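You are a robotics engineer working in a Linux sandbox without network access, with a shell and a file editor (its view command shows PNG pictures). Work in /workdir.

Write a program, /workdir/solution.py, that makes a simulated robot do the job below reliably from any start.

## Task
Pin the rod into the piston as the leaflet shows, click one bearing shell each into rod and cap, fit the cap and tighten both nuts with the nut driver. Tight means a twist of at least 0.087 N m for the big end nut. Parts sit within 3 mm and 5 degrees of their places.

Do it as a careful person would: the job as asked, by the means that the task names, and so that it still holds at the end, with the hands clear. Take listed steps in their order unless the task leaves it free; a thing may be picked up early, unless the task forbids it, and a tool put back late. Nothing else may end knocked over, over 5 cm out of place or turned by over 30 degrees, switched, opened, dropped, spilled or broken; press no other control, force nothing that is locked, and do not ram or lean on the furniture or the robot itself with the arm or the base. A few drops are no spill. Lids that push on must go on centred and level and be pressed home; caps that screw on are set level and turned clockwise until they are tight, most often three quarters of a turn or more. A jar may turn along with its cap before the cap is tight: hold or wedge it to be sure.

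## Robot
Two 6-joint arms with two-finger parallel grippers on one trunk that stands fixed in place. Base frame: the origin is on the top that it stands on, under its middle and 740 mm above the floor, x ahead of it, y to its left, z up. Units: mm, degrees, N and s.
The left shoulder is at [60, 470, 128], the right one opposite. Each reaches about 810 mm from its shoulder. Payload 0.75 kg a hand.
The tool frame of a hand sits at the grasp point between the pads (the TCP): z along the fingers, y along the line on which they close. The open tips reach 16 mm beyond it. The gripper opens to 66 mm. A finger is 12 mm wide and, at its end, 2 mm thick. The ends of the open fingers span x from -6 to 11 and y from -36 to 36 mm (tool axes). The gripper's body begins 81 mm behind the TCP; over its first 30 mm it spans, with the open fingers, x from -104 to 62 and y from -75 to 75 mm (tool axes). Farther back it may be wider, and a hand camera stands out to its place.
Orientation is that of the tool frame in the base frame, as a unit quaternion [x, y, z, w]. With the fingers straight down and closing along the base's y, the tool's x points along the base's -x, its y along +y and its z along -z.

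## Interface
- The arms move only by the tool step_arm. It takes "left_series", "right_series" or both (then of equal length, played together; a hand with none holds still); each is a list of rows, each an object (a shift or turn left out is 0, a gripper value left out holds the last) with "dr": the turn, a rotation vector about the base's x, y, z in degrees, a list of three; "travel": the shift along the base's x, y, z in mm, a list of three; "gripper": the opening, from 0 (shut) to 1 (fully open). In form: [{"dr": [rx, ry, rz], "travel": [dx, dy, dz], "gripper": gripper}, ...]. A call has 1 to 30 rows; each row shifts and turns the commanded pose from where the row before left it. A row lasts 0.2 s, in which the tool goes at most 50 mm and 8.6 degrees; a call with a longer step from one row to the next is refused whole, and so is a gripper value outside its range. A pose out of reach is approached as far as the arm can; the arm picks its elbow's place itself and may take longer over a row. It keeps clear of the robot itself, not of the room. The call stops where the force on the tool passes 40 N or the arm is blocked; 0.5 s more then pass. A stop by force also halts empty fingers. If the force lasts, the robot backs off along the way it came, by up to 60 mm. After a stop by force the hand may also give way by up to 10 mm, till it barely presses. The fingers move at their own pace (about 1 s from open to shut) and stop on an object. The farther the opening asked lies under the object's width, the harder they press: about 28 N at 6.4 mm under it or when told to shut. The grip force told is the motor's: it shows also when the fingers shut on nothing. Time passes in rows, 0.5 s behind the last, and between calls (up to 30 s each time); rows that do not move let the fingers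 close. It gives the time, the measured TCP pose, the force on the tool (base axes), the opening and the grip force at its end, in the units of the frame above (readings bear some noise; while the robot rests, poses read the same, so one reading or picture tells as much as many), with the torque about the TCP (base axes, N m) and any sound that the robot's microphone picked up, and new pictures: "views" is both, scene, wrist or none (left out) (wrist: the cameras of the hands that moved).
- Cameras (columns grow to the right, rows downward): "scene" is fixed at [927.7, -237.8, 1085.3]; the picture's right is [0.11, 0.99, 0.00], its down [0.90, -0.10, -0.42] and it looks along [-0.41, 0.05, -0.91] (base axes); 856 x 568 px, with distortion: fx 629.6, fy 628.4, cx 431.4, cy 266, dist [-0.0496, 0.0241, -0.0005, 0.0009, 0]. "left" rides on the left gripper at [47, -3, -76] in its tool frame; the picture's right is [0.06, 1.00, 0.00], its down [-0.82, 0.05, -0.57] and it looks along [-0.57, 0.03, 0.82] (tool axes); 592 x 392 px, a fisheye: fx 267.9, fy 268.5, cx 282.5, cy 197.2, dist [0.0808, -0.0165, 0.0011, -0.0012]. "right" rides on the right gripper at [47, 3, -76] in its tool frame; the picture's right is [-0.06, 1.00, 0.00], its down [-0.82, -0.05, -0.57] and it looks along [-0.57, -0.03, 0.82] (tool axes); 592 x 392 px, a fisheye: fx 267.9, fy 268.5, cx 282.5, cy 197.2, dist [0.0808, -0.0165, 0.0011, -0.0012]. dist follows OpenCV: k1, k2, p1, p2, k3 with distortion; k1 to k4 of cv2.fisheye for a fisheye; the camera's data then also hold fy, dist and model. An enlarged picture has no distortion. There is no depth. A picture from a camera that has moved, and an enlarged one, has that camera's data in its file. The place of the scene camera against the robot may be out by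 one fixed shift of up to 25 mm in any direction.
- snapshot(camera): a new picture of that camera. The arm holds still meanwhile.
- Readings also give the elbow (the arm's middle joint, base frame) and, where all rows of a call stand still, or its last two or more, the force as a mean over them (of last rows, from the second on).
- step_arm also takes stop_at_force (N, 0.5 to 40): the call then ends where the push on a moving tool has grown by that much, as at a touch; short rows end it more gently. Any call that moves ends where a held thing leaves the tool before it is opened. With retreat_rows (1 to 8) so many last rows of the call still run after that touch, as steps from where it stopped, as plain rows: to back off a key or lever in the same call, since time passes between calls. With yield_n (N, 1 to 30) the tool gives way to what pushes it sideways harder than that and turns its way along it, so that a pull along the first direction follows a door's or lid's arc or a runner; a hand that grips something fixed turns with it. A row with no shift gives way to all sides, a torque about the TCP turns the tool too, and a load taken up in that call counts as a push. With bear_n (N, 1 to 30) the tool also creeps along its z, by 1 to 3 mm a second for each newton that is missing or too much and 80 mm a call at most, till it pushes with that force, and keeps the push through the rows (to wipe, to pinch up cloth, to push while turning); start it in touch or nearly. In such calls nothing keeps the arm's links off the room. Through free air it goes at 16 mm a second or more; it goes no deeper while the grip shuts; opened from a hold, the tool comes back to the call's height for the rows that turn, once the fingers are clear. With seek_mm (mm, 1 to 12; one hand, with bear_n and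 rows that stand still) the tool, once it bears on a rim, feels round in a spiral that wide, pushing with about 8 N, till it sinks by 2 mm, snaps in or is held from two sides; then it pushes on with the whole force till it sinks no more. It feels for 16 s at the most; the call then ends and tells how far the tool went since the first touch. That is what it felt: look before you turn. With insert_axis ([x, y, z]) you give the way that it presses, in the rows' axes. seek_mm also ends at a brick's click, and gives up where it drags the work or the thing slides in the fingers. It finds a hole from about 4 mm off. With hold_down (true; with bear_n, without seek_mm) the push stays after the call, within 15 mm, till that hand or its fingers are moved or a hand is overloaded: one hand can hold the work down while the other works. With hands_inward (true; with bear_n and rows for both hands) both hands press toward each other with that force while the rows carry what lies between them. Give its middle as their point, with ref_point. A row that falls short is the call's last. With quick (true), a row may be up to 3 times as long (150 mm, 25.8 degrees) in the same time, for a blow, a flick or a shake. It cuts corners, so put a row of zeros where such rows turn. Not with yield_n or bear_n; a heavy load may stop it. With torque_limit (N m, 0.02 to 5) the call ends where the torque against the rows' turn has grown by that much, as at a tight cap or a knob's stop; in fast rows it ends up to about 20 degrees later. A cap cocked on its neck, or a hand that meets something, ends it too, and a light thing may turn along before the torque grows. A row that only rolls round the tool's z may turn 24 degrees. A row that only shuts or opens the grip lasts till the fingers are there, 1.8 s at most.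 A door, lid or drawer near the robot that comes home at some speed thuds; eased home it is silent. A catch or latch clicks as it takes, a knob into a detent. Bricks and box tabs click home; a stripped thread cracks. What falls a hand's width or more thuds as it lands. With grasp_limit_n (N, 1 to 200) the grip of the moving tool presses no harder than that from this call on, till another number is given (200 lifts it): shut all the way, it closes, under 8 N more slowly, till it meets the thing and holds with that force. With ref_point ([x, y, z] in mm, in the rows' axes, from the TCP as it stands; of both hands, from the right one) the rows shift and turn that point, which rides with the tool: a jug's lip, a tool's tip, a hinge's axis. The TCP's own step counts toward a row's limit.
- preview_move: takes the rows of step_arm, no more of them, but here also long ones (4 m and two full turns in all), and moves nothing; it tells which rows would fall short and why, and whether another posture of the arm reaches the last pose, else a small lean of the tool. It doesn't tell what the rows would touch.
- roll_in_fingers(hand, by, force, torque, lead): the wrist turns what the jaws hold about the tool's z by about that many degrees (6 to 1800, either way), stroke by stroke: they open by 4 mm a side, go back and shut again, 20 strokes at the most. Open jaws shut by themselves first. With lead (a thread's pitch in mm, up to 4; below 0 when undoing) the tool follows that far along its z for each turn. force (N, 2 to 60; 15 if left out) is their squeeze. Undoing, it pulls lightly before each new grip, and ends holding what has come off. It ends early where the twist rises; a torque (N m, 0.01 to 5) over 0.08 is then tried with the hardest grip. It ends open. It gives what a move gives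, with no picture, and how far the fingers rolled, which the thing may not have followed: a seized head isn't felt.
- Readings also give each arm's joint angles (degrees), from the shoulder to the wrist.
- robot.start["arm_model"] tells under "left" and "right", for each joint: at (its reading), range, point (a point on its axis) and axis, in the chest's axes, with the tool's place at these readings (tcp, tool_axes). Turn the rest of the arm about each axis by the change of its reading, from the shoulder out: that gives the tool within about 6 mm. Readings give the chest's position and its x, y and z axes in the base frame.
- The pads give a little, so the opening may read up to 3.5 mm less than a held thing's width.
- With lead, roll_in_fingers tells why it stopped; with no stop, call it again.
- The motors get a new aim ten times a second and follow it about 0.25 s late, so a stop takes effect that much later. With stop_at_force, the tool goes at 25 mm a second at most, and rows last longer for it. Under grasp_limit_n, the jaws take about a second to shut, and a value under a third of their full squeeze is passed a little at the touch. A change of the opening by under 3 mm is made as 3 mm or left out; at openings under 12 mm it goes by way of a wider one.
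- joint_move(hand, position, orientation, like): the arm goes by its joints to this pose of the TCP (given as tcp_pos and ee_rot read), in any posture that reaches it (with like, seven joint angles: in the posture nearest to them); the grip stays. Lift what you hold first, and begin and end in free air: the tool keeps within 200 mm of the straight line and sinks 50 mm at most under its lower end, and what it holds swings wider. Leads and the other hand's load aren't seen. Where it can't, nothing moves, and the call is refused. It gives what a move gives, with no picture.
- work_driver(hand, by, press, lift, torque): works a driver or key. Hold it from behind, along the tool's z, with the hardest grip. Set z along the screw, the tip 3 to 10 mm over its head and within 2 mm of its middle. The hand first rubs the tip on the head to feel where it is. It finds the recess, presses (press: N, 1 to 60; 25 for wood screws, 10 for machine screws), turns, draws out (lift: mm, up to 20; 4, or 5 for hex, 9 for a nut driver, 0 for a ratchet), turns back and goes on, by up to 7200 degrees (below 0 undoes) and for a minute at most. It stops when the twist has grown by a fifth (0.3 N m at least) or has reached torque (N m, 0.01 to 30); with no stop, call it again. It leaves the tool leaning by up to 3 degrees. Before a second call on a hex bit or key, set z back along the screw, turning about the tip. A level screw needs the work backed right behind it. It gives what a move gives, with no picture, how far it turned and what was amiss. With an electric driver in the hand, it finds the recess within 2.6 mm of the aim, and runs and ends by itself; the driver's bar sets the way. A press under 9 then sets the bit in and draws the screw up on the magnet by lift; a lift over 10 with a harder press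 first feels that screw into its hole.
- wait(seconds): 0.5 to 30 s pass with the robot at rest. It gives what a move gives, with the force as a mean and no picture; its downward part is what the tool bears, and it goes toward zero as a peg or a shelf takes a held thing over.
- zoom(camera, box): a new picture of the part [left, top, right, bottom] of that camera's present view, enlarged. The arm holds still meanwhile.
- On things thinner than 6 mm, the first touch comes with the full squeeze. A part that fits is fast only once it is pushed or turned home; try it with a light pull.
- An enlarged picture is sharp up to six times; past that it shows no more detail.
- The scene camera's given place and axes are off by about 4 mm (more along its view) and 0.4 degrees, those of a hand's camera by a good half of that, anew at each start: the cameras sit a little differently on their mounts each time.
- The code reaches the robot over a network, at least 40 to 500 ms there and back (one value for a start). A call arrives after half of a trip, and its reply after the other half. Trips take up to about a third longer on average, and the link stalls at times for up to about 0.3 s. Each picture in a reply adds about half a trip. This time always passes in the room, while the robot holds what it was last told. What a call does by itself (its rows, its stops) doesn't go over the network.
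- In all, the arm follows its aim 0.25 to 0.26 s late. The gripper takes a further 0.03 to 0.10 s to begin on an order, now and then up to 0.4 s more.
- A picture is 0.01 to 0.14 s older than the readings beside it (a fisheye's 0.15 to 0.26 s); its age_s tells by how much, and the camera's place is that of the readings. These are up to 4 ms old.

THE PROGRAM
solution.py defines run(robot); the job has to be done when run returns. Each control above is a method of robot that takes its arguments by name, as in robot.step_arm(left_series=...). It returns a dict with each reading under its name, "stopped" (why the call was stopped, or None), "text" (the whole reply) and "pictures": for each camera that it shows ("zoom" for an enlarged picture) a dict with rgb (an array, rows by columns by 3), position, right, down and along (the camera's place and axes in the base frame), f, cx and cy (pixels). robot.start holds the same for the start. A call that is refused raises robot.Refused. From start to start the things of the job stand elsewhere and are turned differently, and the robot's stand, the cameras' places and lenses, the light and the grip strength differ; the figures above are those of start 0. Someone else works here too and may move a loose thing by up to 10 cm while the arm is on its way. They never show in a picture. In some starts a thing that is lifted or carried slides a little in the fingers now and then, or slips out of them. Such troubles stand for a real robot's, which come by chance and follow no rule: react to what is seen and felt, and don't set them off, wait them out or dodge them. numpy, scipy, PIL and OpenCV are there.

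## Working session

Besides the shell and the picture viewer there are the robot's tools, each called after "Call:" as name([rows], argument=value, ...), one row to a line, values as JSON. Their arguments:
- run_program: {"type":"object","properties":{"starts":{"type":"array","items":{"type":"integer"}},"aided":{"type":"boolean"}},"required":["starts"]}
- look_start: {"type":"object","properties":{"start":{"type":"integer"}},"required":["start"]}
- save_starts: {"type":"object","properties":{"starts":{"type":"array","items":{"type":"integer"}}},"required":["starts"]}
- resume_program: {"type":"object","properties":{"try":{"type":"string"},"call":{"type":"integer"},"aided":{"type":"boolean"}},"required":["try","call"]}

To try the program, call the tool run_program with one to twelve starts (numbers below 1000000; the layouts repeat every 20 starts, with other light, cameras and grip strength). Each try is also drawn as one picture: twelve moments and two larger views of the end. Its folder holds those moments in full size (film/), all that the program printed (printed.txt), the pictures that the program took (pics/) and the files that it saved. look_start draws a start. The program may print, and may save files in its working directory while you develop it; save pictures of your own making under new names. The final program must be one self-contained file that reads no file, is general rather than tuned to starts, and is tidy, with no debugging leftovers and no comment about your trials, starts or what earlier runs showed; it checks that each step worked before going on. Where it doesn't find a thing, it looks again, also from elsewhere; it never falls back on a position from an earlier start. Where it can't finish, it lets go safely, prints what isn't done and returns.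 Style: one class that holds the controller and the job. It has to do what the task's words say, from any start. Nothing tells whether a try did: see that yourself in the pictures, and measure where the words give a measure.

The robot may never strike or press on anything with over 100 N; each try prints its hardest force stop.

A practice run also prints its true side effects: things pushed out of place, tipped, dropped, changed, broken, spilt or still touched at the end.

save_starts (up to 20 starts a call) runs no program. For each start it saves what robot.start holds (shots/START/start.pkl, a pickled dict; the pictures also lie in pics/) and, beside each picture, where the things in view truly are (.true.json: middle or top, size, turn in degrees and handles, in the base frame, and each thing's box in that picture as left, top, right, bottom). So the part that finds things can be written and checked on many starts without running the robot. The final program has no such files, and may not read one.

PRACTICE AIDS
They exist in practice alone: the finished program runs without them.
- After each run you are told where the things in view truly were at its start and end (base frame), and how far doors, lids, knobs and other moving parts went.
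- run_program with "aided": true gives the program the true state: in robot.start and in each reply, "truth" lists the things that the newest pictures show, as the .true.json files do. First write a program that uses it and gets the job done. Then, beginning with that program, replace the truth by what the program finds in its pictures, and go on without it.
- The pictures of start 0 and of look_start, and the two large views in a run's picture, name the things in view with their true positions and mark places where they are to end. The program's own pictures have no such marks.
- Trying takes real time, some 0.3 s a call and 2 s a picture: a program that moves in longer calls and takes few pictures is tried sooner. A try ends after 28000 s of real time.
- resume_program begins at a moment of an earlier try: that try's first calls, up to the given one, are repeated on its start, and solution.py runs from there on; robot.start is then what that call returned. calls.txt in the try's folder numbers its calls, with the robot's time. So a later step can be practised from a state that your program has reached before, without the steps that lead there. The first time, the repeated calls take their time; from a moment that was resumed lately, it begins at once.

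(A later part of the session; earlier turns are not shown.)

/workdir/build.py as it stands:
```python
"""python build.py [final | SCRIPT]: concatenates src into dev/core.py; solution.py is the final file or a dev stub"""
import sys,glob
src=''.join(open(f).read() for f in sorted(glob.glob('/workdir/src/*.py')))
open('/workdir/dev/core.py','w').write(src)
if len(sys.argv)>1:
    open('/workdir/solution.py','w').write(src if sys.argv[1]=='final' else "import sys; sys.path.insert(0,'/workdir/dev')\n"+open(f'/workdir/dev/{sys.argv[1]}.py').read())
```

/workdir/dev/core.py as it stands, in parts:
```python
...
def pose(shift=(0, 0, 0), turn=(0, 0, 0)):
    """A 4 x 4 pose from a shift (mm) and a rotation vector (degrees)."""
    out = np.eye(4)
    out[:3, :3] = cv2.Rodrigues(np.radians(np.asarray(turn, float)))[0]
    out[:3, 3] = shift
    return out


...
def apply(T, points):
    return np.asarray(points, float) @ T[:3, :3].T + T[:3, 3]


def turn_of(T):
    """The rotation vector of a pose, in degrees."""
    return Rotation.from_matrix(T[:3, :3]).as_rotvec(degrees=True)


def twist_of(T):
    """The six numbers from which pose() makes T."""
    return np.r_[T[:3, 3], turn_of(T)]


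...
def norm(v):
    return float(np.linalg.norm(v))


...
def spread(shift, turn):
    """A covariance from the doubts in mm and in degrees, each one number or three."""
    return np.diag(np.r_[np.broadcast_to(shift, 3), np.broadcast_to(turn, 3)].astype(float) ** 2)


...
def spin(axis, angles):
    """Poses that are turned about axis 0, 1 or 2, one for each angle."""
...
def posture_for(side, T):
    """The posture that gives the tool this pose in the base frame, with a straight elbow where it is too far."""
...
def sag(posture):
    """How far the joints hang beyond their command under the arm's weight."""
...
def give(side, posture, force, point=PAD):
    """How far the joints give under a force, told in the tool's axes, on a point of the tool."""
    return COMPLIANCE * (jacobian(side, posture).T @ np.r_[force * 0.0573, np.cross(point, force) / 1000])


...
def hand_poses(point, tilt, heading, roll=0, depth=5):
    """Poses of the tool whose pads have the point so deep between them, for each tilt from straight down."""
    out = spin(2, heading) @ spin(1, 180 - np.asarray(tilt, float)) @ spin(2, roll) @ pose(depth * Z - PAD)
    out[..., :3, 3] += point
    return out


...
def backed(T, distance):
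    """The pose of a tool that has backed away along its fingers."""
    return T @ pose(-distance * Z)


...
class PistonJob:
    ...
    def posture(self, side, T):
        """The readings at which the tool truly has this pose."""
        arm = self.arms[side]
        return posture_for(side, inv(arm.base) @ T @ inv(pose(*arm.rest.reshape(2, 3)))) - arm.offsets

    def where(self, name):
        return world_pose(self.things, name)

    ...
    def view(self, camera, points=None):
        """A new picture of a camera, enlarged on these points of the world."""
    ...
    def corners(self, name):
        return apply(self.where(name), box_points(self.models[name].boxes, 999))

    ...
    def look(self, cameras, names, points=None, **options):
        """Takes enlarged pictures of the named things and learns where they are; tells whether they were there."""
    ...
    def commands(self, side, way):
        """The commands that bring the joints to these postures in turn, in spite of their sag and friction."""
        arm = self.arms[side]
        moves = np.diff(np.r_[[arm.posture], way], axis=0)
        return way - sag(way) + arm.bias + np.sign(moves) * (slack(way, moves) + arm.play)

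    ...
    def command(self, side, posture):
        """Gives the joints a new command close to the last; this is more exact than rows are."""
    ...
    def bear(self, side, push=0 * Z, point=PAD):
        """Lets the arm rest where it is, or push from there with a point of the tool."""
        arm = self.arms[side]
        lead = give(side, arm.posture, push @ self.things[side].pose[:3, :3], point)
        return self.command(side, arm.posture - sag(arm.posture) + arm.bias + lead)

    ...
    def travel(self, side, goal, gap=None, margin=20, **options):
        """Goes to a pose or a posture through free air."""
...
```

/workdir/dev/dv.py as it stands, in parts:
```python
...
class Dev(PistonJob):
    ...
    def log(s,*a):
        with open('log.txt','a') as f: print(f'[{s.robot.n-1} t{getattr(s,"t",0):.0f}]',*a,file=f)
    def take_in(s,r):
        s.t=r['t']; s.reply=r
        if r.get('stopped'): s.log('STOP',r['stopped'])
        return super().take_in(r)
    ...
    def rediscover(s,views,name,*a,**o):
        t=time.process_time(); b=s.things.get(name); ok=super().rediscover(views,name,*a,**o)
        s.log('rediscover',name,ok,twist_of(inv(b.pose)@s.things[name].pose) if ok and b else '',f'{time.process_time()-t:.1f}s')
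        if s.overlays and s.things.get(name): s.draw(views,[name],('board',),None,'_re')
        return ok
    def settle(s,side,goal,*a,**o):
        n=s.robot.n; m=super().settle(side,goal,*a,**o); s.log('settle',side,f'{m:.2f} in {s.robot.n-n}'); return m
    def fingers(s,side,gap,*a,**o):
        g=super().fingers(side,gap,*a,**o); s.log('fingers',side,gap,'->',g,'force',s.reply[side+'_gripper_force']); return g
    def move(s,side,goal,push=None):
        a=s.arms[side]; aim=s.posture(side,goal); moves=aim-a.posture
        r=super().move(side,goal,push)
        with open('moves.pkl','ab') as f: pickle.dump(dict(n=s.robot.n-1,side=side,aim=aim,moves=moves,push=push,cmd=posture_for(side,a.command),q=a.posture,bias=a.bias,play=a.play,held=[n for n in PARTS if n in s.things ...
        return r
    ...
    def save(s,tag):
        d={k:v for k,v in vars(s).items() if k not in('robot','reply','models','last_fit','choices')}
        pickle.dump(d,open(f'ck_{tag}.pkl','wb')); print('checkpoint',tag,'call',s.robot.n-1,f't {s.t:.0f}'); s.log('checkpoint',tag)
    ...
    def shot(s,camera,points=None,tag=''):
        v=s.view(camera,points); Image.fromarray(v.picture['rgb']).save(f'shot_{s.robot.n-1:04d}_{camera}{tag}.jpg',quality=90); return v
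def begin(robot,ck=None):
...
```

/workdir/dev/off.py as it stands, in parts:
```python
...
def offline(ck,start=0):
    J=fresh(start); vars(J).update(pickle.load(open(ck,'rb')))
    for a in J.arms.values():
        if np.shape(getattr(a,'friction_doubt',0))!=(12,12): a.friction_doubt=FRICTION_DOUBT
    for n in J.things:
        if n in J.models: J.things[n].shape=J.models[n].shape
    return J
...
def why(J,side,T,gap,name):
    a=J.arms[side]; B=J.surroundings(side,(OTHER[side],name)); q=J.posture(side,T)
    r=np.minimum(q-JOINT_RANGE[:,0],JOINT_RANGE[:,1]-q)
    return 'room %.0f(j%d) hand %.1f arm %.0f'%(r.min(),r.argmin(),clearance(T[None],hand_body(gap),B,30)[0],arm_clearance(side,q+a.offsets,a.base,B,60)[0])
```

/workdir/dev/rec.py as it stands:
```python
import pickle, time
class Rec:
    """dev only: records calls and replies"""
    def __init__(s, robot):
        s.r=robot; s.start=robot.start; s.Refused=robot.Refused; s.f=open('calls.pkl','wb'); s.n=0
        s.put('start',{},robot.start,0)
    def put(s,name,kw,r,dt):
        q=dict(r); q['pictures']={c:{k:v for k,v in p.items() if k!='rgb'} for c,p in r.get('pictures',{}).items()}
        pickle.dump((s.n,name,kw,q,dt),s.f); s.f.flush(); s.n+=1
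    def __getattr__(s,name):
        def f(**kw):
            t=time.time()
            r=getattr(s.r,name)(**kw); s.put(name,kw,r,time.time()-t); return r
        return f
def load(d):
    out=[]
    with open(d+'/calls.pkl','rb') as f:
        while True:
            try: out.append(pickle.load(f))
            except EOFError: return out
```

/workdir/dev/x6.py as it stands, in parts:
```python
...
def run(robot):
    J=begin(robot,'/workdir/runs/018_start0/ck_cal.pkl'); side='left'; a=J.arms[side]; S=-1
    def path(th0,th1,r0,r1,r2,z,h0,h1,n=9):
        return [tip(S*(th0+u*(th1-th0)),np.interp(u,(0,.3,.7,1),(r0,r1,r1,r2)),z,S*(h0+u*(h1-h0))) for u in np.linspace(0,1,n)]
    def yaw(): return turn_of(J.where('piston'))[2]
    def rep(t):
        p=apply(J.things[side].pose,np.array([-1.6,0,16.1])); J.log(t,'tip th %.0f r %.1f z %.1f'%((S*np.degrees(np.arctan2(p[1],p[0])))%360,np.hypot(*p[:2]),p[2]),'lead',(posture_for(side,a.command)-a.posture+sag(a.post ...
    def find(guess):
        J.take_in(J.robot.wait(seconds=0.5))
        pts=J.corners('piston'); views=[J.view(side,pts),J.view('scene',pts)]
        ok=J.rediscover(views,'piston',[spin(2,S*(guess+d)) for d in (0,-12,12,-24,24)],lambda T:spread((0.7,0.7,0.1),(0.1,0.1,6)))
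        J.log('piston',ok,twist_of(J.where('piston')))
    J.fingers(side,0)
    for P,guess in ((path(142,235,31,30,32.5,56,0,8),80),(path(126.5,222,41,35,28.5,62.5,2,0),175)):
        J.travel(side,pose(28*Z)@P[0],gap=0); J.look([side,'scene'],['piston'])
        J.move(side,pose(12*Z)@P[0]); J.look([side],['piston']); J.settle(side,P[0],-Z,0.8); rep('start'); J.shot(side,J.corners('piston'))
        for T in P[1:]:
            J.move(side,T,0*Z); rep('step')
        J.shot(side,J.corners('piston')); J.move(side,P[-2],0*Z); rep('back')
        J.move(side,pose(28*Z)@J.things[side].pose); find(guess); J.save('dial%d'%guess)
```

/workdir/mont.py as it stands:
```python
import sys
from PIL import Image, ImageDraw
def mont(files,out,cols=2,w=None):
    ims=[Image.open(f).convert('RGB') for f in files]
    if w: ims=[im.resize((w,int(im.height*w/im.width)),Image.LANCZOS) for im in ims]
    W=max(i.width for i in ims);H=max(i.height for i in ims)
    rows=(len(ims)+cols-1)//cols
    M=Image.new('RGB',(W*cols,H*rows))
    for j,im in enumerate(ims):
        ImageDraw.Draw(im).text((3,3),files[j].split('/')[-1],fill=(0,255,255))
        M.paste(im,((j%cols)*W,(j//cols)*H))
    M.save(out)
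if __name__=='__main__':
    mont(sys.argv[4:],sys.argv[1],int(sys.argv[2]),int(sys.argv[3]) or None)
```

View /workdir/pics/m.png

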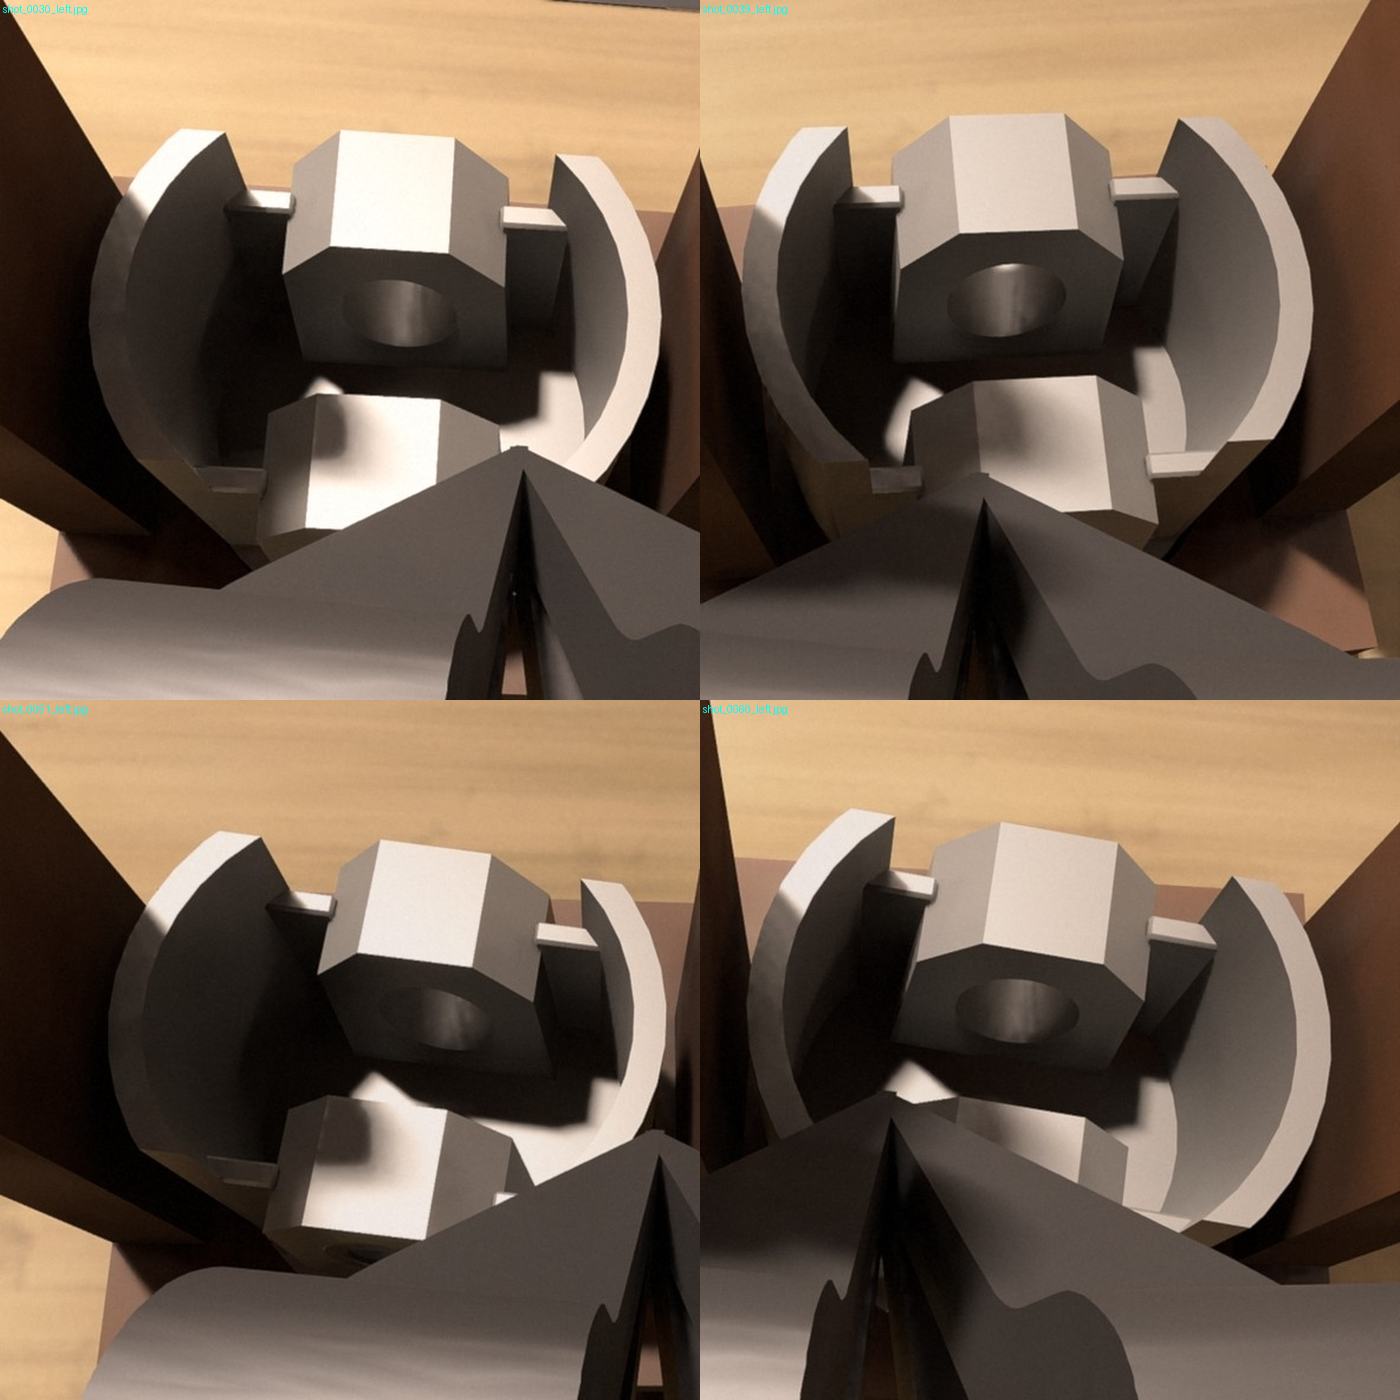

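```bash
cd /workdir
cat > dev/x7.py <<'E'
from dv import *
NOSE=np.array([8.2,0,16.1])
def tip(p,h,tilt=46):
    T=hand_poses((0,0,0),tilt,h,0,0)
    if T[2,0]<0: T=hand_poses((0,0,0),tilt,h,180,0)
    T[:3,3]+=p-apply(T,NOSE); return T
def run(robot):
    J=begin(robot,'/workdir/runs/018_start0/ck_cal.pkl'); side='left'; a=J.arms[side]; S=-1
    M=np.array([1,S,1])
    def at(p,psi,h): return tip(apply(spin(2,psi),p)*M,S*h)
    def rep(t):
        p=apply(J.things[side].pose,NOSE); J.log(t,'nose th %.0f r %.1f z %.1f'%((S*np.degrees(np.arctan2(p[1],p[0])))%360,np.hypot(*p[:2]),p[2]),'lead',(posture_for(side,a.command)-a.posture+sag(a.posture)),a.force)
    def find(lo,hi):
        J.take_in(J.robot.wait(seconds=0.5))
        pts=J.corners('piston'); views=[J.view(side,pts),J.view('scene',pts)]
        ok=J.rediscover(views,'piston',[spin(2,S*d) for d in np.arange(lo,hi,12)],lambda T:spread((0.7,0.7,0.1),(0.1,0.1,6)))
        J.log('piston',ok,twist_of(J.where('piston'))); return S*turn_of(J.where('piston'))[2]
    J.fingers(side,0)
    p=np.array([-24.5,20.5,41])
    J.travel(side,pose((-25,0,10))@at(p,0,0)); J.look([side,'scene'],['piston'])
    J.move(side,pose((-10,0,2))@at(p,0,0)); J.look([side],['piston']); J.settle(side,at(p,0,0),X,0.8); rep('start'); J.shot(side,J.corners('piston'))
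    lead=np.zeros(6); psi=0
    for n in range(18):
        q=apply(J.things[side].pose,NOSE); now=(S*np.degrees(np.arctan2(q[1],q[0])))%360-np.degrees(np.arctan2(p[1],p[0]))
        if now>82: break
        psi=min(psi+7,now+14,84); goal=at(p,psi,psi/7); aim=J.posture(side,goal)
        J.command(side,J.commands(side,aim[None])[0]+lead); lead=lead+0.6*(aim-a.posture)
        F=np.linalg.lstsq(np.array([give(side,a.posture,e@goal[:3,:3]) for e in np.eye(3)]).T,lead,rcond=None)[0]
        F*=min(1,7/norm(F)); lead=give(side,a.posture,F@goal[:3,:3]); rep(('step',psi,F))
        if n%3==2: J.shot(side,J.corners('piston'))
    J.bear(side); J.move(side,pose((-25,0,12))@J.things[side].pose); find(0,100); J.save('dial')
E
python build.py x7
```

```text
(no output)
```

Call:
resume_program(try="018_start0", call=21)

```text
start 0: the program crashed; ended at 50 s after 1 calls; force stops 0; side effects: none; picture: runs/033_start0/film.png
truly, at the start (base frame, mm): forged piston rod middle [485.0, -130.0, 100.0], turned 90.0 degrees; wrist pin middle [615.0, -120.0, 35.0], turned 90.0 degrees; big end cap middle [485.0, 190.0, 34.0], turned 90.0 degrees; bearing shell middle [615.0, -240.0, 35.0], turned 90.0 degrees; bearing shell middle [515.0, -240.0, 35.0], turned 90.0 degrees; big end nut middle [395.0, 108.0, 20.0], turned 117.0 degrees; big end nut middle [457.0, 264.0, 20.0], turned -54.0 degrees; mailer leaflet middle [233.0, -860.0, 173.0], turned 90.0 degrees; piston leaflet middle [243.0, -34.0, 133.0], turned 90.0 degrees; stubby nut driver middle [575.0, 310.0, 64.0], turned 90.0 degrees; piston parts board middle [535.0, 30.0, 81.0], turned 90.0 degrees; slipper piston middle [555.0, 30.0, 41.0], turned 90.0 degrees; cylinder head leaflet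 middle [27.0, -860.0, 173.0], turned 90.0 degrees
truly, at the end (base frame, mm): forged piston rod middle [485.0, -130.0, 100.0], turned 90.0 degrees; wrist pin middle [615.0, -120.0, 35.0], turned 90.0 degrees; big end cap middle [485.0, 190.0, 34.0], turned 90.0 degrees; bearing shell middle [615.0, -240.0, 35.0], turned 90.0 degrees; bearing shell middle [515.0, -240.0, 35.0], turned 90.0 degrees; big end nut middle [395.0, 108.0, 20.0], turned 117.0 degrees; big end nut middle [457.0, 264.0, 20.0], turned -54.0 degrees; stubby nut driver middle [575.0, 310.0, 64.0], turned 90.0 degrees; piston leaflet middle [243.0, -34.0, 133.0], turned 90.0 degrees
Traceback (most recent call last):
  File "solution.py", line 21, in run
    J.travel(side,pose((-25,0,10))@at(p,0,0)); J.look([side,'scene'],['piston'])
    ~~~~~~~~^^^^^^^^^^^^^^^^^^^^^^^^^^^^^^^^^
  File "/workdir/dev/core.py", line 1260, in travel
    raise Unfinished(f"there is no free way for the {side} arm")
core.Unfinished: there is no free way for the left arm
```

```bash
cd /workdir && cat runs/033_start0/log.txt; rm -f pics/m.png; python mont.py pics/m.png 3 450 runs/033_start0/shot*.jpg
```

```text
[22 t50] fingers left 0 -> 0.0 force 21.5Traceback (most recent call last):
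  File "/workdir/mont.py", line 14, in <module>
    mont(sys.argv[4:],sys.argv[1],int(sys.argv[2]),int(sys.argv[3]) or None)
    ~~~~^^^^^^^^^^^^^^^^^^^^^^^^^^^^^^^^^^^^^^^^^^^^^^^^^^^^^^^^^^^^^^^^^^^^
  File "/workdir/mont.py", line 4, in mont
    ims=[Image.open(f).convert('RGB') for f in files]
         ~~~~~~~~~~^^^
    fp = builtins.open(filename, "rb")
FileNotFoundError: [Errno 2] No such file or directory: 'runs/033_start0/shot*.jpg'
```

```bash
cd /workdir/dev && cat > s1.py <<'E'
from off import *
from x7 import tip
J=offline('/workdir/runs/018_start0/ck_cal.pkl'); side='left'; S=-1; M=np.array([1,S,1])
def at(p,psi,h,t): return tip(apply(spin(2,psi),p)*M,S*h,t)
for z in (41,46):
 for tilt in (36,40,46):
  for psi in (0,40,84):
    T=at(np.array([-24.5,20.5,z]),psi,psi/7,tilt); print(z,tilt,psi,why(J,side,T,0,'piston'),'|',why(J,side,pose((-25,0,10))@T,0,'x'),J.posture(side,T))
E
python s1.py
```

```text
41 36 0 room 11(j1) hand 2.7 arm 20 | room 15(j1) hand 19.4 arm 18 [-54.9   53.5   45.63  35.42  61.4  109.28]
41 36 40 room 19(j1) hand 6.2 arm 38 | room 23(j1) hand 11.6 arm 32 [-53.4   44.98  61.93  35.95  51.05 111.29]
41 36 84 room 24(j1) hand -2.4 arm 59 | room 28(j1) hand 18.8 arm 52 [-49.98  40.32  70.69  33.98  42.68 118.86]
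41 40 0 room 12(j1) hand 5.7 arm 16 | room 16(j1) hand 9.5 arm 13 [-55.85  52.01  50.4   41.01  57.74 104.12]
41 40 40 room 20(j1) hand 5.7 arm 34 | room 24(j1) hand 1.7 arm 26 [-54.31  43.96  65.82  42.42  47.63 105.13]
41 40 84 room 25(j1) hand 4.3 arm 54 | room 27(j4) hand 10.1 arm 42 [-50.77  39.31  74.57  41.4   38.68 111.6 ]
41 46 0 room 13(j1) hand 5.0 arm 11 | room 17(j1) hand -3.9 arm 3 [-57.2   50.71  56.08  50.21  53.8   95.59]
41 46 40 room 21(j1) hand 5.0 arm 24 | room 24(j1) hand -11.7 arm 17 [-55.61  43.1   70.75  53.44  43.99  94.51]
41 46 84 room 22(j4) hand 5.0 arm 40 | room 23(j4) hand -3.2 arm 28 [-51.9   38.44  79.59  55.01  34.35  98.15]
46 36 0 room 11(j1) hand 2.7 arm 21 | room 16(j1) hand 20.8 arm 19 [-54.9   53.24  45.16  35.22  62.01 109.72]
46 36 40 room 19(j1) hand 11.2 arm 39 | room 23(j1) hand 14.0 arm 33 [-53.4   44.64  61.58  35.65  51.62 111.77]
46 36 84 room 24(j1) hand -2.4 arm 60 | room 28(j1) hand 19.8 arm 53 [-49.98  39.93  70.38  33.61  43.27 119.38]
46 40 0 room 12(j1) hand 9.6 arm 17 | room 17(j1) hand 12.0 arm 14 [-55.85  51.7   50.03  40.76  58.28 104.62]
46 40 40 room 20(j1) hand 10.7 arm 35 | room 24(j1) hand 4.2 arm 27 [-54.31  43.58  65.53  42.05  48.14 105.69]
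46 40 84 room 25(j1) hand 4.3 arm 55 | room 28(j4) hand 12.5 arm 43 [-50.76  38.89  74.31  40.89  39.21 112.26]
46 46 0 room 14(j1) hand 10.0 arm 12 | room 18(j1) hand -1.4 arm 4 [-57.19  50.33  55.82  49.88  54.23  96.16]
46 46 40 room 21(j1) hand 7.6 arm 25 | room 25(j1) hand -9.2 arm 18 [-55.61  42.66  70.53  52.94  44.41  95.22]
46 46 84 room 23(j4) hand 9.9 arm 42 | room 24(j4) hand -0.8 arm 29 [-51.9   37.98  79.39  54.27  34.76  99.05]
```

```bash
cd /workdir && sed -i 's/def tip(p,h,tilt=46)/def tip(p,h,tilt=40.5)/; s/pose((-25,0,10))@at(p,0,0)/backed(at(p,0,0),30)/; s/pose((-10,0,2))@at(p,0,0)/backed(at(p,0,0),12)/; s/pose((-25,0,12))@J.things\[side\].pose/backed(J.things[side].pose,35)/' dev/x7.py && python build.py x7
```

```text
(no output)
```

Call:
resume_program(try="018_start0", call=21)

```text
start 0: the program ran to its end; ended at 87 s after 32 calls; force stops 0; side effects: none; picture: runs/034_start0/film.png
truly, at the start (base frame, mm): forged piston rod middle [485.0, -130.0, 100.0], turned 90.0 degrees; wrist pin middle [615.0, -120.0, 35.0], turned 90.0 degrees; big end cap middle [485.0, 190.0, 34.0], turned 90.0 degrees; bearing shell middle [615.0, -240.0, 35.0], turned 90.0 degrees; bearing shell middle [515.0, -240.0, 35.0], turned 90.0 degrees; big end nut middle [395.0, 108.0, 20.0], turned 117.0 degrees; big end nut middle [457.0, 264.0, 20.0], turned -54.0 degrees; mailer leaflet middle [233.0, -860.0, 173.0], turned 90.0 degrees; piston leaflet middle [243.0, -34.0, 133.0], turned 90.0 degrees; stubby nut driver middle [575.0, 310.0, 64.0], turned 90.0 degrees; piston parts board middle [535.0, 30.0, 81.0], turned 90.0 degrees; slipper piston middle [555.0, 30.0, 41.0], turned 90.0 degrees; cylinder head leaflet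 middle [27.0, -860.0, 173.0], turned 90.0 degrees
truly, at the end (base frame, mm): forged piston rod middle [485.0, -130.0, 100.0], turned 90.0 degrees; wrist pin middle [615.0, -120.0, 35.0], turned 90.0 degrees; big end cap middle [485.0, 190.0, 34.0], turned 90.0 degrees; bearing shell middle [615.0, -240.0, 35.0], turned 90.0 degrees; bearing shell middle [515.0, -240.0, 35.0], turned 90.0 degrees; big end nut middle [457.0, 264.0, 20.0], turned -54.0 degrees; slipper piston middle [556.0, 30.0, 41.0], turned 76.0 degrees; piston parts board middle [535.0, 30.0, 81.0], turned 90.0 degrees; stubby nut driver middle [575.0, 310.0, 64.0], turned 90.0 degrees; piston leaflet middle [243.0, -34.0, 133.0], turned 90.0 degrees
checkpoint dial call 53 t 86
```

```bash
cd /workdir && cat runs/034_start0/log.txt; rm -f pics/m.png; python mont.py pics/m.png 3 450 runs/034_start0/shot*.jpg
```

```text
[22 t50] fingers left 0 -> 0.0 force 21.5
[26 t58] look left scene ok board:0.92/1325 piston:0.82/1117 0.2s
[26 t58]       left [ 1.65 -0.04  1.62 -0.05 -0.05  0.1 ]
[28 t61] look left ok board:0.91/181 piston:0.78/562 0.1s
[29 t62] settle left 0.52 in 1
[29 t62] start nose th 140 r 32.6 z 40.9 lead [ 0.2   0.91 -0.42 -0.04 -0.3   0.28] [-8.8 12.   1.6]
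[31 t64] ('step', 7, array([0.03, 0.19, 0.41])) nose th 147 r 33.3 z 39.2 lead [ 0.27 -1.16  0.54  0.1  -0.35 -0.11] [ 10.8 -15.1  -2.9]
[32 t65] ('step', 14, array([0.18, 0.52, 0.35])) nose th 152 r 34.3 z 40.6 lead [ 0.45 -1.17  0.65  0.04 -0.35  0.07] [  9.8 -15.6  -3. ]
[33 t66] ('step', 21, array([0.5 , 0.29, 0.69])) nose th 160 r 32.2 z 40.1 lead [ 0.38 -1.36  1.05  0.26 -0.64 -0.35] [  8.6 -14.3  -2.9]
[35 t68] ('step', 28, array([0.43, 0.09, 0.42])) nose th 169 r 30.8 z 40.9 lead [ 0.3  -1.19  0.62 -0.   -0.43  0.25] [  8.8 -13.8  -3.2]
[36 t70] ('step', 35, array([ 0.29, -0.13,  0.53])) nose th 177 r 30.4 z 41.2 lead [ 0.11 -1.07  0.64  0.02 -0.41 -0.28] [  8.5 -13.1  -4.3]
[37 t71] ('step', 42, array([-0.63,  0.66,  0.9 ])) nose th 182 r 31.2 z 40.7 lead [ 0.14 -1.1   0.48  0.01 -0.22  0.09] [  9.2 -13.4  -3.5]
[39 t73] ('step', 49, array([ 0.67, -0.58,  0.18])) nose th 188 r 31.9 z 41.4 lead [ 0.24 -1.22  0.93 -0.13 -0.76 -0.03] [  7.8 -12.3  -2.9]
[40 t74] ('step', 56, array([ 0.3 , -0.24,  0.3 ])) nose th 196 r 32.0 z 40.0 lead [ 0.23 -1.1   0.41 -0.34 -0.35  0.56] [  8.9 -12.1  -3.8]
[41 t75] ('step', 63, array([ 1.17, -0.98,  0.26])) nose th 203 r 32.5 z 40.3 lead [ 0.2  -1.04  0.53  0.02 -0.47  0.04] [  9.2 -11.9  -3.7]
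[43 t77] ('step', 70, array([ 1.39, -0.41,  0.51])) nose th 203 r 32.3 z 41.0 lead [ 0.53 -1.14  0.67  0.08 -0.47  0.07] [  8.6 -12.9  -4. ]
[44 t78] ('step', 77, array([ 2.99, -0.88, -0.27])) nose th 208 r 32.9 z 40.8 lead [ 0.96 -1.14  0.59 -0.28 -0.67  0.52] [  5.7 -11.4  -3.2]
[45 t79] ('step', np.float64(82.01272863533904), array([ 3.65,  0.02, -0.29])) nose th 209 r 33.1 z 39.1 lead [ 1.47 -1.17  0.38 -0.56 -0.48  0.86] [  5.7 -10.4  -3.5]
[47 t81] ('step', np.float64(82.74377052972127), array([3.34, 1.74, 0.34])) nose th 211 r 33.3 z 39.1 lead [ 1.66 -0.9  -0.14 -0.23  0.21  0.43] [ 3.1 -9.4 -4.2]
[48 t82] ('step', 84, array([2.95, 0.02, 0.08])) nose th 241 r 34.8 z 40.7 lead [ 0.5  -0.84 -0.55  0.05  0.09  0.27] [ 0.  -0.9 -4.6]
[53 t86] rediscover piston True [  0.58   0.13  -0.03  -0.01   0.02 -14.01] 1.5s
[53 t86] piston True [  0.57   0.14  -0.     0.03   0.   -14.03]
[53 t86] checkpoint dial
```

View /workdir/pics/m.png

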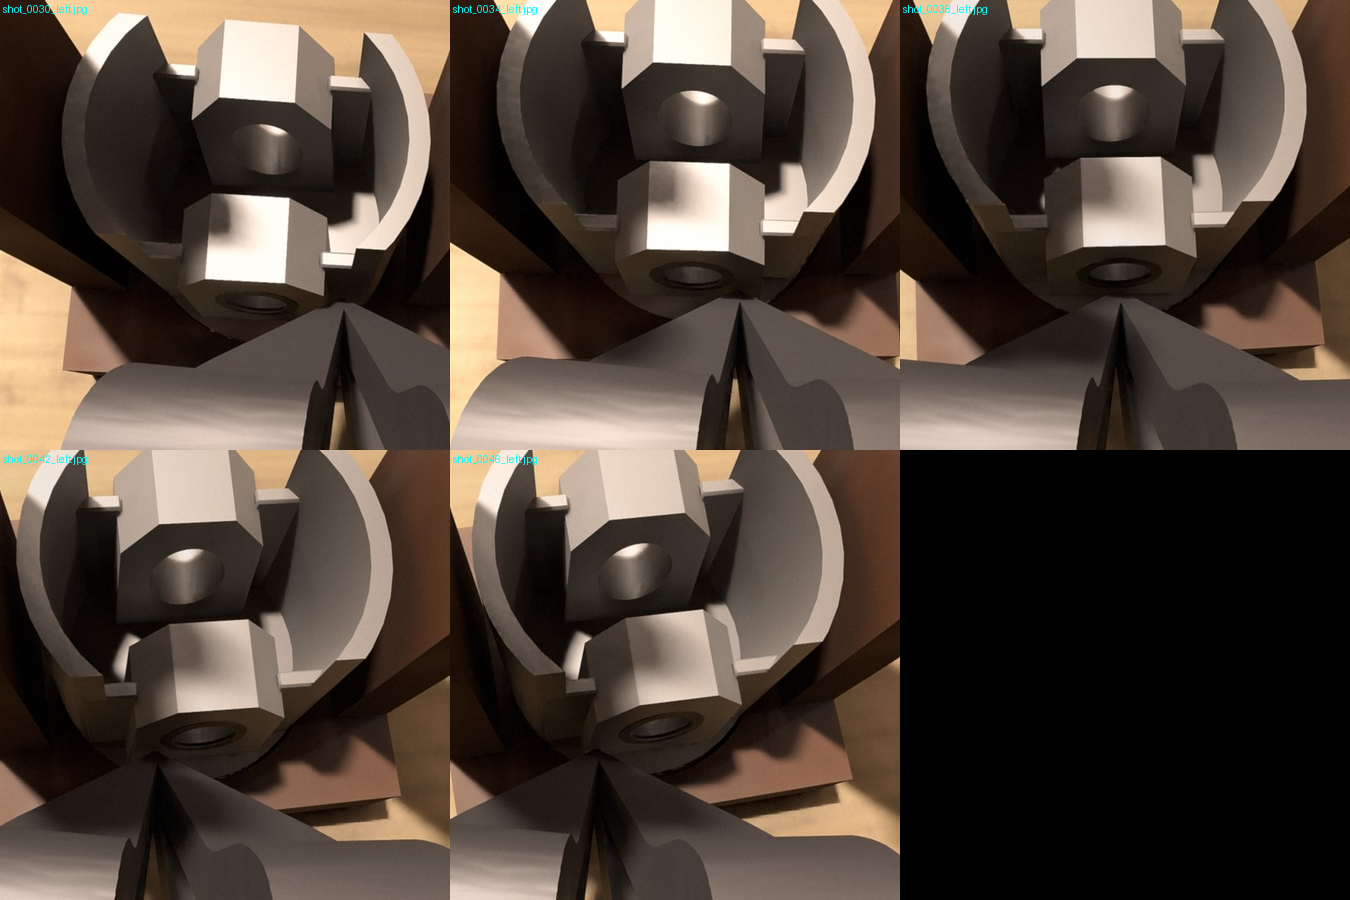

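```bash
cd /workdir && cat > dev/x7.py <<'E'
from dv import *
NOSE=np.array([8.2,0,16.1])
def tip(p,h,tilt=41):
    T=hand_poses((0,0,0),tilt,h,0,0)
    if T[2,0]<0: T=hand_poses((0,0,0),tilt,h,180,0)
    T[:3,3]+=p-apply(T,NOSE); return T
def run(robot):
    J=begin(robot,'/workdir/runs/018_start0/ck_cal.pkl'); side='left'; a=J.arms[side]; S=-1
    M=np.array([1,S,1])
    def at(p,psi,h): return tip(apply(spin(2,psi),p)*M,S*h)
    def rep(t):
        p=apply(J.things[side].pose,NOSE); J.log(t,'nose th %.0f r %.1f z %.1f'%((S*np.degrees(np.arctan2(p[1],p[0])))%360,np.hypot(*p[:2]),p[2]),'lead',(posture_for(side,a.command)-a.posture+sag(a.posture)),a.force)
    def find(lo,hi):
        J.take_in(J.robot.wait(seconds=0.5))
        pts=J.corners('piston'); views=[J.view(side,pts),J.view('scene',pts)]
        ok=J.rediscover(views,'piston',[spin(2,S*d) for d in np.arange(lo,hi,12)],lambda T:spread((0.7,0.7,0.1),(0.1,0.1,6)))
        J.log('piston',ok,twist_of(J.where('piston'))); return S*turn_of(J.where('piston'))[2]
    J.fingers(side,0)
    p=np.array([-24,21,42])
    J.travel(side,backed(at(p,0,0),30)); J.look([side,'scene'],['piston'])
    J.move(side,backed(at(p,0,0),12)); J.look([side],['piston']); J.settle(side,at(p,0,0),X,0.8); rep('start'); J.shot(side,J.corners('piston'))
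    p=np.array([-23.5,18,42])
    for n,psi in enumerate(np.arange(0,91,7.5)):
        J.move(side,at(p,psi,psi/8),apply(spin(2,psi),np.array([0.8,-2,0]))*M); rep(psi)
        if n%3==0: J.shot(side,J.corners('piston'))
    J.bear(side); J.move(side,backed(J.things[side].pose,35)); psi0=find(0,100); J.save('dial')
    if psi0<70: return
    T=at(np.array([30,21,42]),psi0,0); J.travel(side,backed(T,25),margin=5); J.look([side],['piston']); J.settle(side,T,X,0.8); rep('start'); J.shot(side,J.corners('piston'))
    for n,psi in enumerate(np.linspace(psi0,178,13)):
        p=np.array([np.interp(psi,(80,115),(26.5,23.5)),np.interp(psi,(140,180),(20,23)),42])
        J.move(side,at(p,psi,0),apply(spin(2,psi),np.array([-2,-0.3,0]))*M); rep(psi)
        if n%4==0: J.shot(side,J.corners('piston'))
    J.bear(side); J.move(side,backed(J.things[side].pose,35)); psi0=find(psi0,200); J.save('dial2')
E
python build.py x7
```

```text
(no output)
```

Call:
resume_program(try="018_start0", call=21)

```text
start 0: the program ran to its end; ended at 87 s after 32 calls; force stops 0; side effects: none; picture: runs/035_start0/film.png
truly, at the start (base frame, mm): forged piston rod middle [485.0, -130.0, 100.0], turned 90.0 degrees; wrist pin middle [615.0, -120.0, 35.0], turned 90.0 degrees; big end cap middle [485.0, 190.0, 34.0], turned 90.0 degrees; bearing shell middle [615.0, -240.0, 35.0], turned 90.0 degrees; bearing shell middle [515.0, -240.0, 35.0], turned 90.0 degrees; big end nut middle [395.0, 108.0, 20.0], turned 117.0 degrees; big end nut middle [457.0, 264.0, 20.0], turned -54.0 degrees; mailer leaflet middle [233.0, -860.0, 173.0], turned 90.0 degrees; piston leaflet middle [243.0, -34.0, 133.0], turned 90.0 degrees; stubby nut driver middle [575.0, 310.0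, 64.0], turned 90.0 degrees; piston parts board middle [535.0, 30.0, 81.0], turned 90.0 degrees; slipper piston middle [555.0, 30.0, 41.0], turned 90.0 degrees; cylinder head leaflet middle [27.0, -860.0, 173.0], turned 90.0 degrees
truly, at the end (base frame, mm): forged piston rod middle [485.0, -130.0, 100.0], turned 90.0 degrees; wrist pin middle [615.0, -120.0, 35.0], turned 90.0 degrees; big end cap middle [485.0, 190.0, 34.0], turned 90.0 degrees; bearing shell middle [615.0, -240.0, 35.0], turned 90.0 degrees; bearing shell middle [515.0, -240.0, 35.0], turned 90.0 degrees; big end nut middle [457.0, 264.0, 20.0], turned -54.0 degrees; piston parts board middle [535.0, 30.0, 81.0], turned 90.0 degrees; slipper piston middle [555.0, 31.0, 41.0], turned 42.0 degrees; piston leaflet middle [243.0, -34.0, 133.0], turned 90.0 degrees; stubby nut driver middle [575.0, 310.0, 64.0], turned 90.0 degrees
checkpoint dial call 53 t 85
```

```bash
cd /workdir && cat runs/035_start0/log.txt; rm -f pics/m.png; python mont.py pics/m.png 4 330 runs/035_start0/shot*.jpg
```

```text
[22 t50] fingers left 0 -> 0.0 force 21.5
[26 t58] look left scene ok board:0.92/1333 piston:0.82/1116 0.2s
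[26 t58]       left [ 1.16  0.06  2.    0.01 -0.12  0.08]
[28 t61] look left ok board:0.88/175 piston:0.79/577 0.0s
[28 t61]       left [ 0.08 -0.69 -0.12  0.04 -0.02 -0.07]
[29 t62] settle left 0.43 in 1
[29 t62] start nose th 139 r 31.9 z 42.4 lead [ 0.21  1.05 -0.71 -0.54 -0.11  0.64] [-9.1 12.3  1.5]
[31 t64] 0.0 nose th 143 r 31.3 z 39.4 lead [ 0.98 -1.09  0.41  0.01  0.05 -0.08] [ 10.3 -17.4  -3. ]
[33 t66] 7.5 nose th 149 r 32.4 z 40.4 lead [ 1.11 -1.22  0.86  0.54 -0.3  -0.16] [  9.8 -17.2  -2.4]
[34 t67] 15.0 nose th 155 r 32.1 z 40.8 lead [ 1.13 -1.17  0.79  0.49 -0.28 -0.43] [  8.3 -17.6  -2.8]
[35 t68] 22.5 nose th 164 r 32.0 z 41.0 lead [ 1.18 -1.03  0.49  0.24 -0.26 -0.08] [  8.1 -14.8  -3. ]
[37 t70] 30.0 nose th 169 r 31.6 z 41.6 lead [ 1.21 -1.05  0.52 -0.06 -0.11  0.52] [  9.3 -14.6  -2.4]
[38 t71] 37.5 nose th 172 r 33.1 z 42.2 lead [ 1.4  -1.09  0.7  -0.15 -0.21  0.1 ] [  6.5 -15.9  -3. ]
[39 t73] 45.0 nose th 177 r 33.4 z 42.5 lead [ 1.48 -1.18  1.02  0.17 -0.59 -0.19] [  5.9 -14.3  -2.3]
[41 t74] 52.5 nose th 191 r 30.9 z 42.3 lead [ 1.06 -0.83  0.19 -0.    0.01  0.33] [  7.9 -13.8  -2.9]
[42 t75] 60.0 nose th 192 r 31.3 z 42.3 lead [ 1.29 -1.13  0.85  0.05 -0.5   0.08] [  6.2 -13.4  -3.3]
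[43 t77] 67.5 nose th 193 r 32.3 z 42.4 lead [ 1.58 -1.05  0.59 -0.2  -0.28  0.43] [  8.  -15.3  -3.7]
[45 t78] 75.0 nose th 194 r 32.8 z 42.6 lead [ 1.8  -0.99  0.56 -0.09 -0.28  0.28] [  5.7 -14.6  -3.3]
[46 t80] 82.5 nose th 193 r 32.6 z 42.5 lead [ 2.   -0.9   0.28 -0.19  0.22  0.42] [  4.5 -13.5  -3.3]
[47 t81] 90.0 nose th 194 r 32.4 z 42.4 lead [ 2.29 -1.05  0.75  0.21 -0.61 -0.14] [  4.2 -12.9  -1.5]
[53 t85] rediscover piston True [  0.39   0.81   0.01  -0.06   0.02 -47.66] 1.6s
[53 t85] piston True [  0.36   0.81   0.    -0.01   0.01 -47.69]
[53 t85] checkpoint dial
```

View /workdir/pics/m.png

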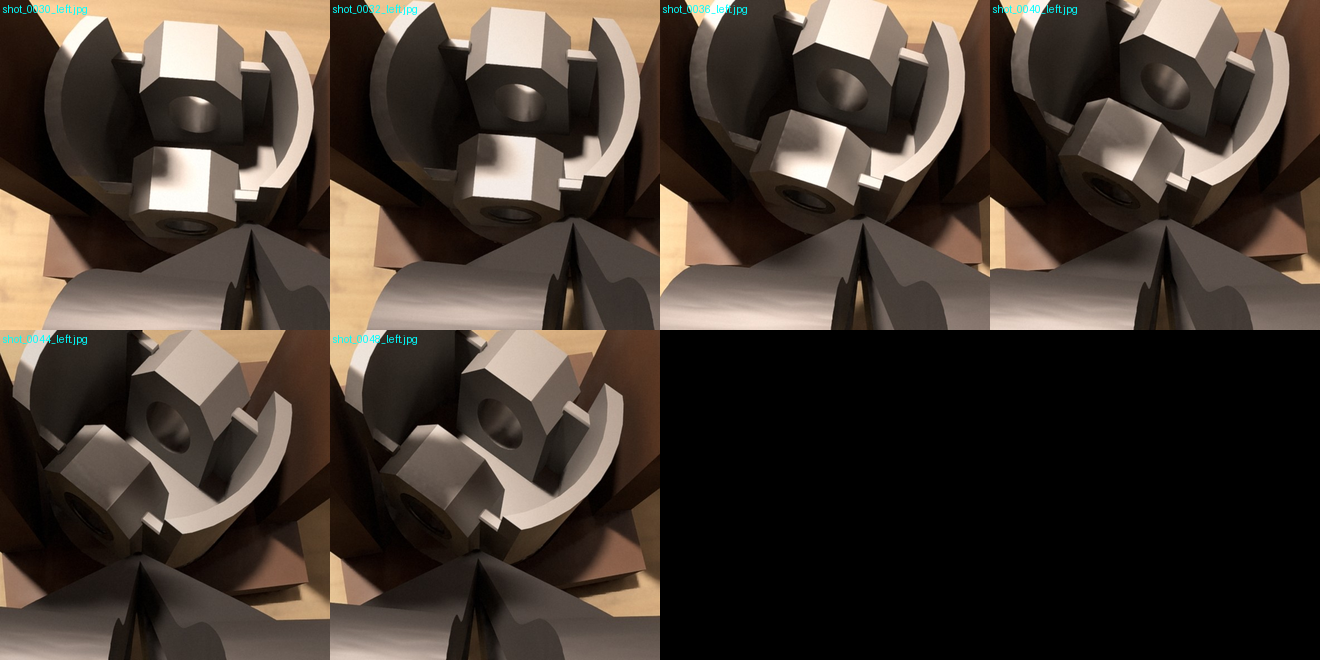

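```bash
cd /workdir && cat > dev/x7.py <<'E'
from dv import *
NOSE=np.array([8.2,0,16.1])
def tip(p,h,tilt=41):
    T=hand_poses((0,0,0),tilt,h,0,0)
    if T[2,0]<0: T=hand_poses((0,0,0),tilt,h,180,0)
    T[:3,3]+=p-apply(T,NOSE); return T
def run(robot):
    J=begin(robot,'/workdir/runs/018_start0/ck_cal.pkl'); side='left'; a=J.arms[side]; S=-1
    M=np.array([1,S,1])
    def at(p,psi,h): return tip(apply(spin(2,psi),p)*M,S*h)
    def theta():
        p=apply(J.things[side].pose,NOSE); return (S*np.degrees(np.arctan2(p[1],p[0])))%360
    def rep(t):
        p=apply(J.things[side].pose,NOSE); J.log(t,'nose th %.0f r %.1f z %.1f'%(theta(),np.hypot(*p[:2]),p[2]),'lead',(posture_for(side,a.command)-a.posture+sag(a.posture)),a.force)
    def find(lo,hi):
        J.take_in(J.robot.wait(seconds=0.5))
        pts=J.corners('piston'); views=[J.view(side,pts),J.view('scene',pts)]
        ok=J.rediscover(views,'piston',[spin(2,S*d) for d in np.arange(lo,hi,12)],lambda T:spread((0.7,0.7,0.1),(0.1,0.1,6)))
        J.log('piston',ok,twist_of(J.where('piston'))); return S*turn_of(J.where('piston'))[2]
    def stroke(r,end,inward,h):
        F=2
        for n in range(22):
            th=theta()
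            if th>end-3: break
            g=min(th+8,end); J.move(side,at(np.array([r,0,42]),g,h(g)),apply(spin(2,th+4+inward),F*Y)*M)
            d=theta()-th; rep('F %.1f'%F); F=float(np.clip(F+0.25*(6-d),0.5,7))
            if n%4==3: J.shot(side,J.corners('piston'))
    J.fingers(side,0)
    p=np.array([-24,21,42])
    J.travel(side,backed(at(p,0,0),30)); J.look([side,'scene'],['piston'])
    J.move(side,backed(at(p,0,0),12)); J.look([side],['piston']); J.settle(side,at(p,0,0),X,0.8); rep('start')
    stroke(30,230,18,lambda g:(g-140)/8)
    J.bear(side); J.move(side,backed(J.things[side].pose,35)); psi0=find(0,100); J.save('dial')
    if psi0<70: return
    T=at(np.array([30,21,42]),psi0,0); J.travel(side,backed(T,25),margin=5); J.look([side],['piston']); J.settle(side,T,X,0.8); rep('start'); J.shot(side,J.corners('piston'))
    stroke(33,221,15,lambda g:0)
    J.bear(side); J.move(side,backed(J.things[side].pose,35)); psi0=find(psi0,200); J.save('dial2')
E
python build.py x7
```

```text
(no output)
```

Call:
resume_program(try="018_start0", call=21)

```text
start 0: the program ran to its end; ended at 98 s after 42 calls; force stops 0; side effects: none; picture: runs/036_start0/film.png
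truly, at the start (base frame, mm): forged piston rod middle [485.0, -130.0, 100.0], turned 90.0 degrees; wrist pin middle [615.0, -120.0, 35.0], turned 90.0 degrees; big end cap middle [485.0, 190.0, 34.0], turned 90.0 degrees; bearing shell middle [615.0, -240.0, 35.0], turned 90.0 degrees; bearing shell middle [515.0, -240.0, 35.0], turned 90.0 degrees; big end nut middle [395.0, 108.0, 20.0], turned 117.0 degrees; big end nut middle [457.0, 264.0, 20.0], turned -54.0 degrees; mailer leaflet middle [233.0, -860.0, 173.0], turned 90.0 degrees; piston leaflet middle [243.0, -34.0, 133.0], turned 90.0 degrees; stubby nut driver middle [575.0, 310.0, 64.0], turned 90.0 degrees; piston parts board middle [535.0, 30.0, 81.0], turned 90.0 degrees; slipper piston middle [555.0, 30.0, 41.0], turned 90.0 degrees; cylinder head leaflet middle [27.0, -860.0, 173.0], turned 90.0 degrees
truly, at the end (base frame, mm): forged piston rod middle [485.0, -130.0, 100.0], turned 90.0 degrees; wrist pin middle [615.0, -120.0, 35.0], turned 90.0 degrees; big end cap middle [485.0, 190.0, 34.0], turned 90.0 degrees; bearing shell middle [615.0, -240.0, 35.0], turned 90.0 degrees; bearing shell middle [515.0, -240.0, 35.0], turned 90.0 degrees; big end nut middle [457.0, 264.0, 20.0], turned -54.0 degrees; piston parts board middle [535.0, 30.0, 81.0], turned 90.0 degrees; slipper piston middle [556.0, 30.0, 41.0], turned 88.0 degrees; piston leaflet middle [243.0, -34.0, 133.0], turned 90.0 degrees; stubby nut driver middle [575.0, 310.0, 64.0], turned 90.0 degrees
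checkpoint dial call 63 t 97
```

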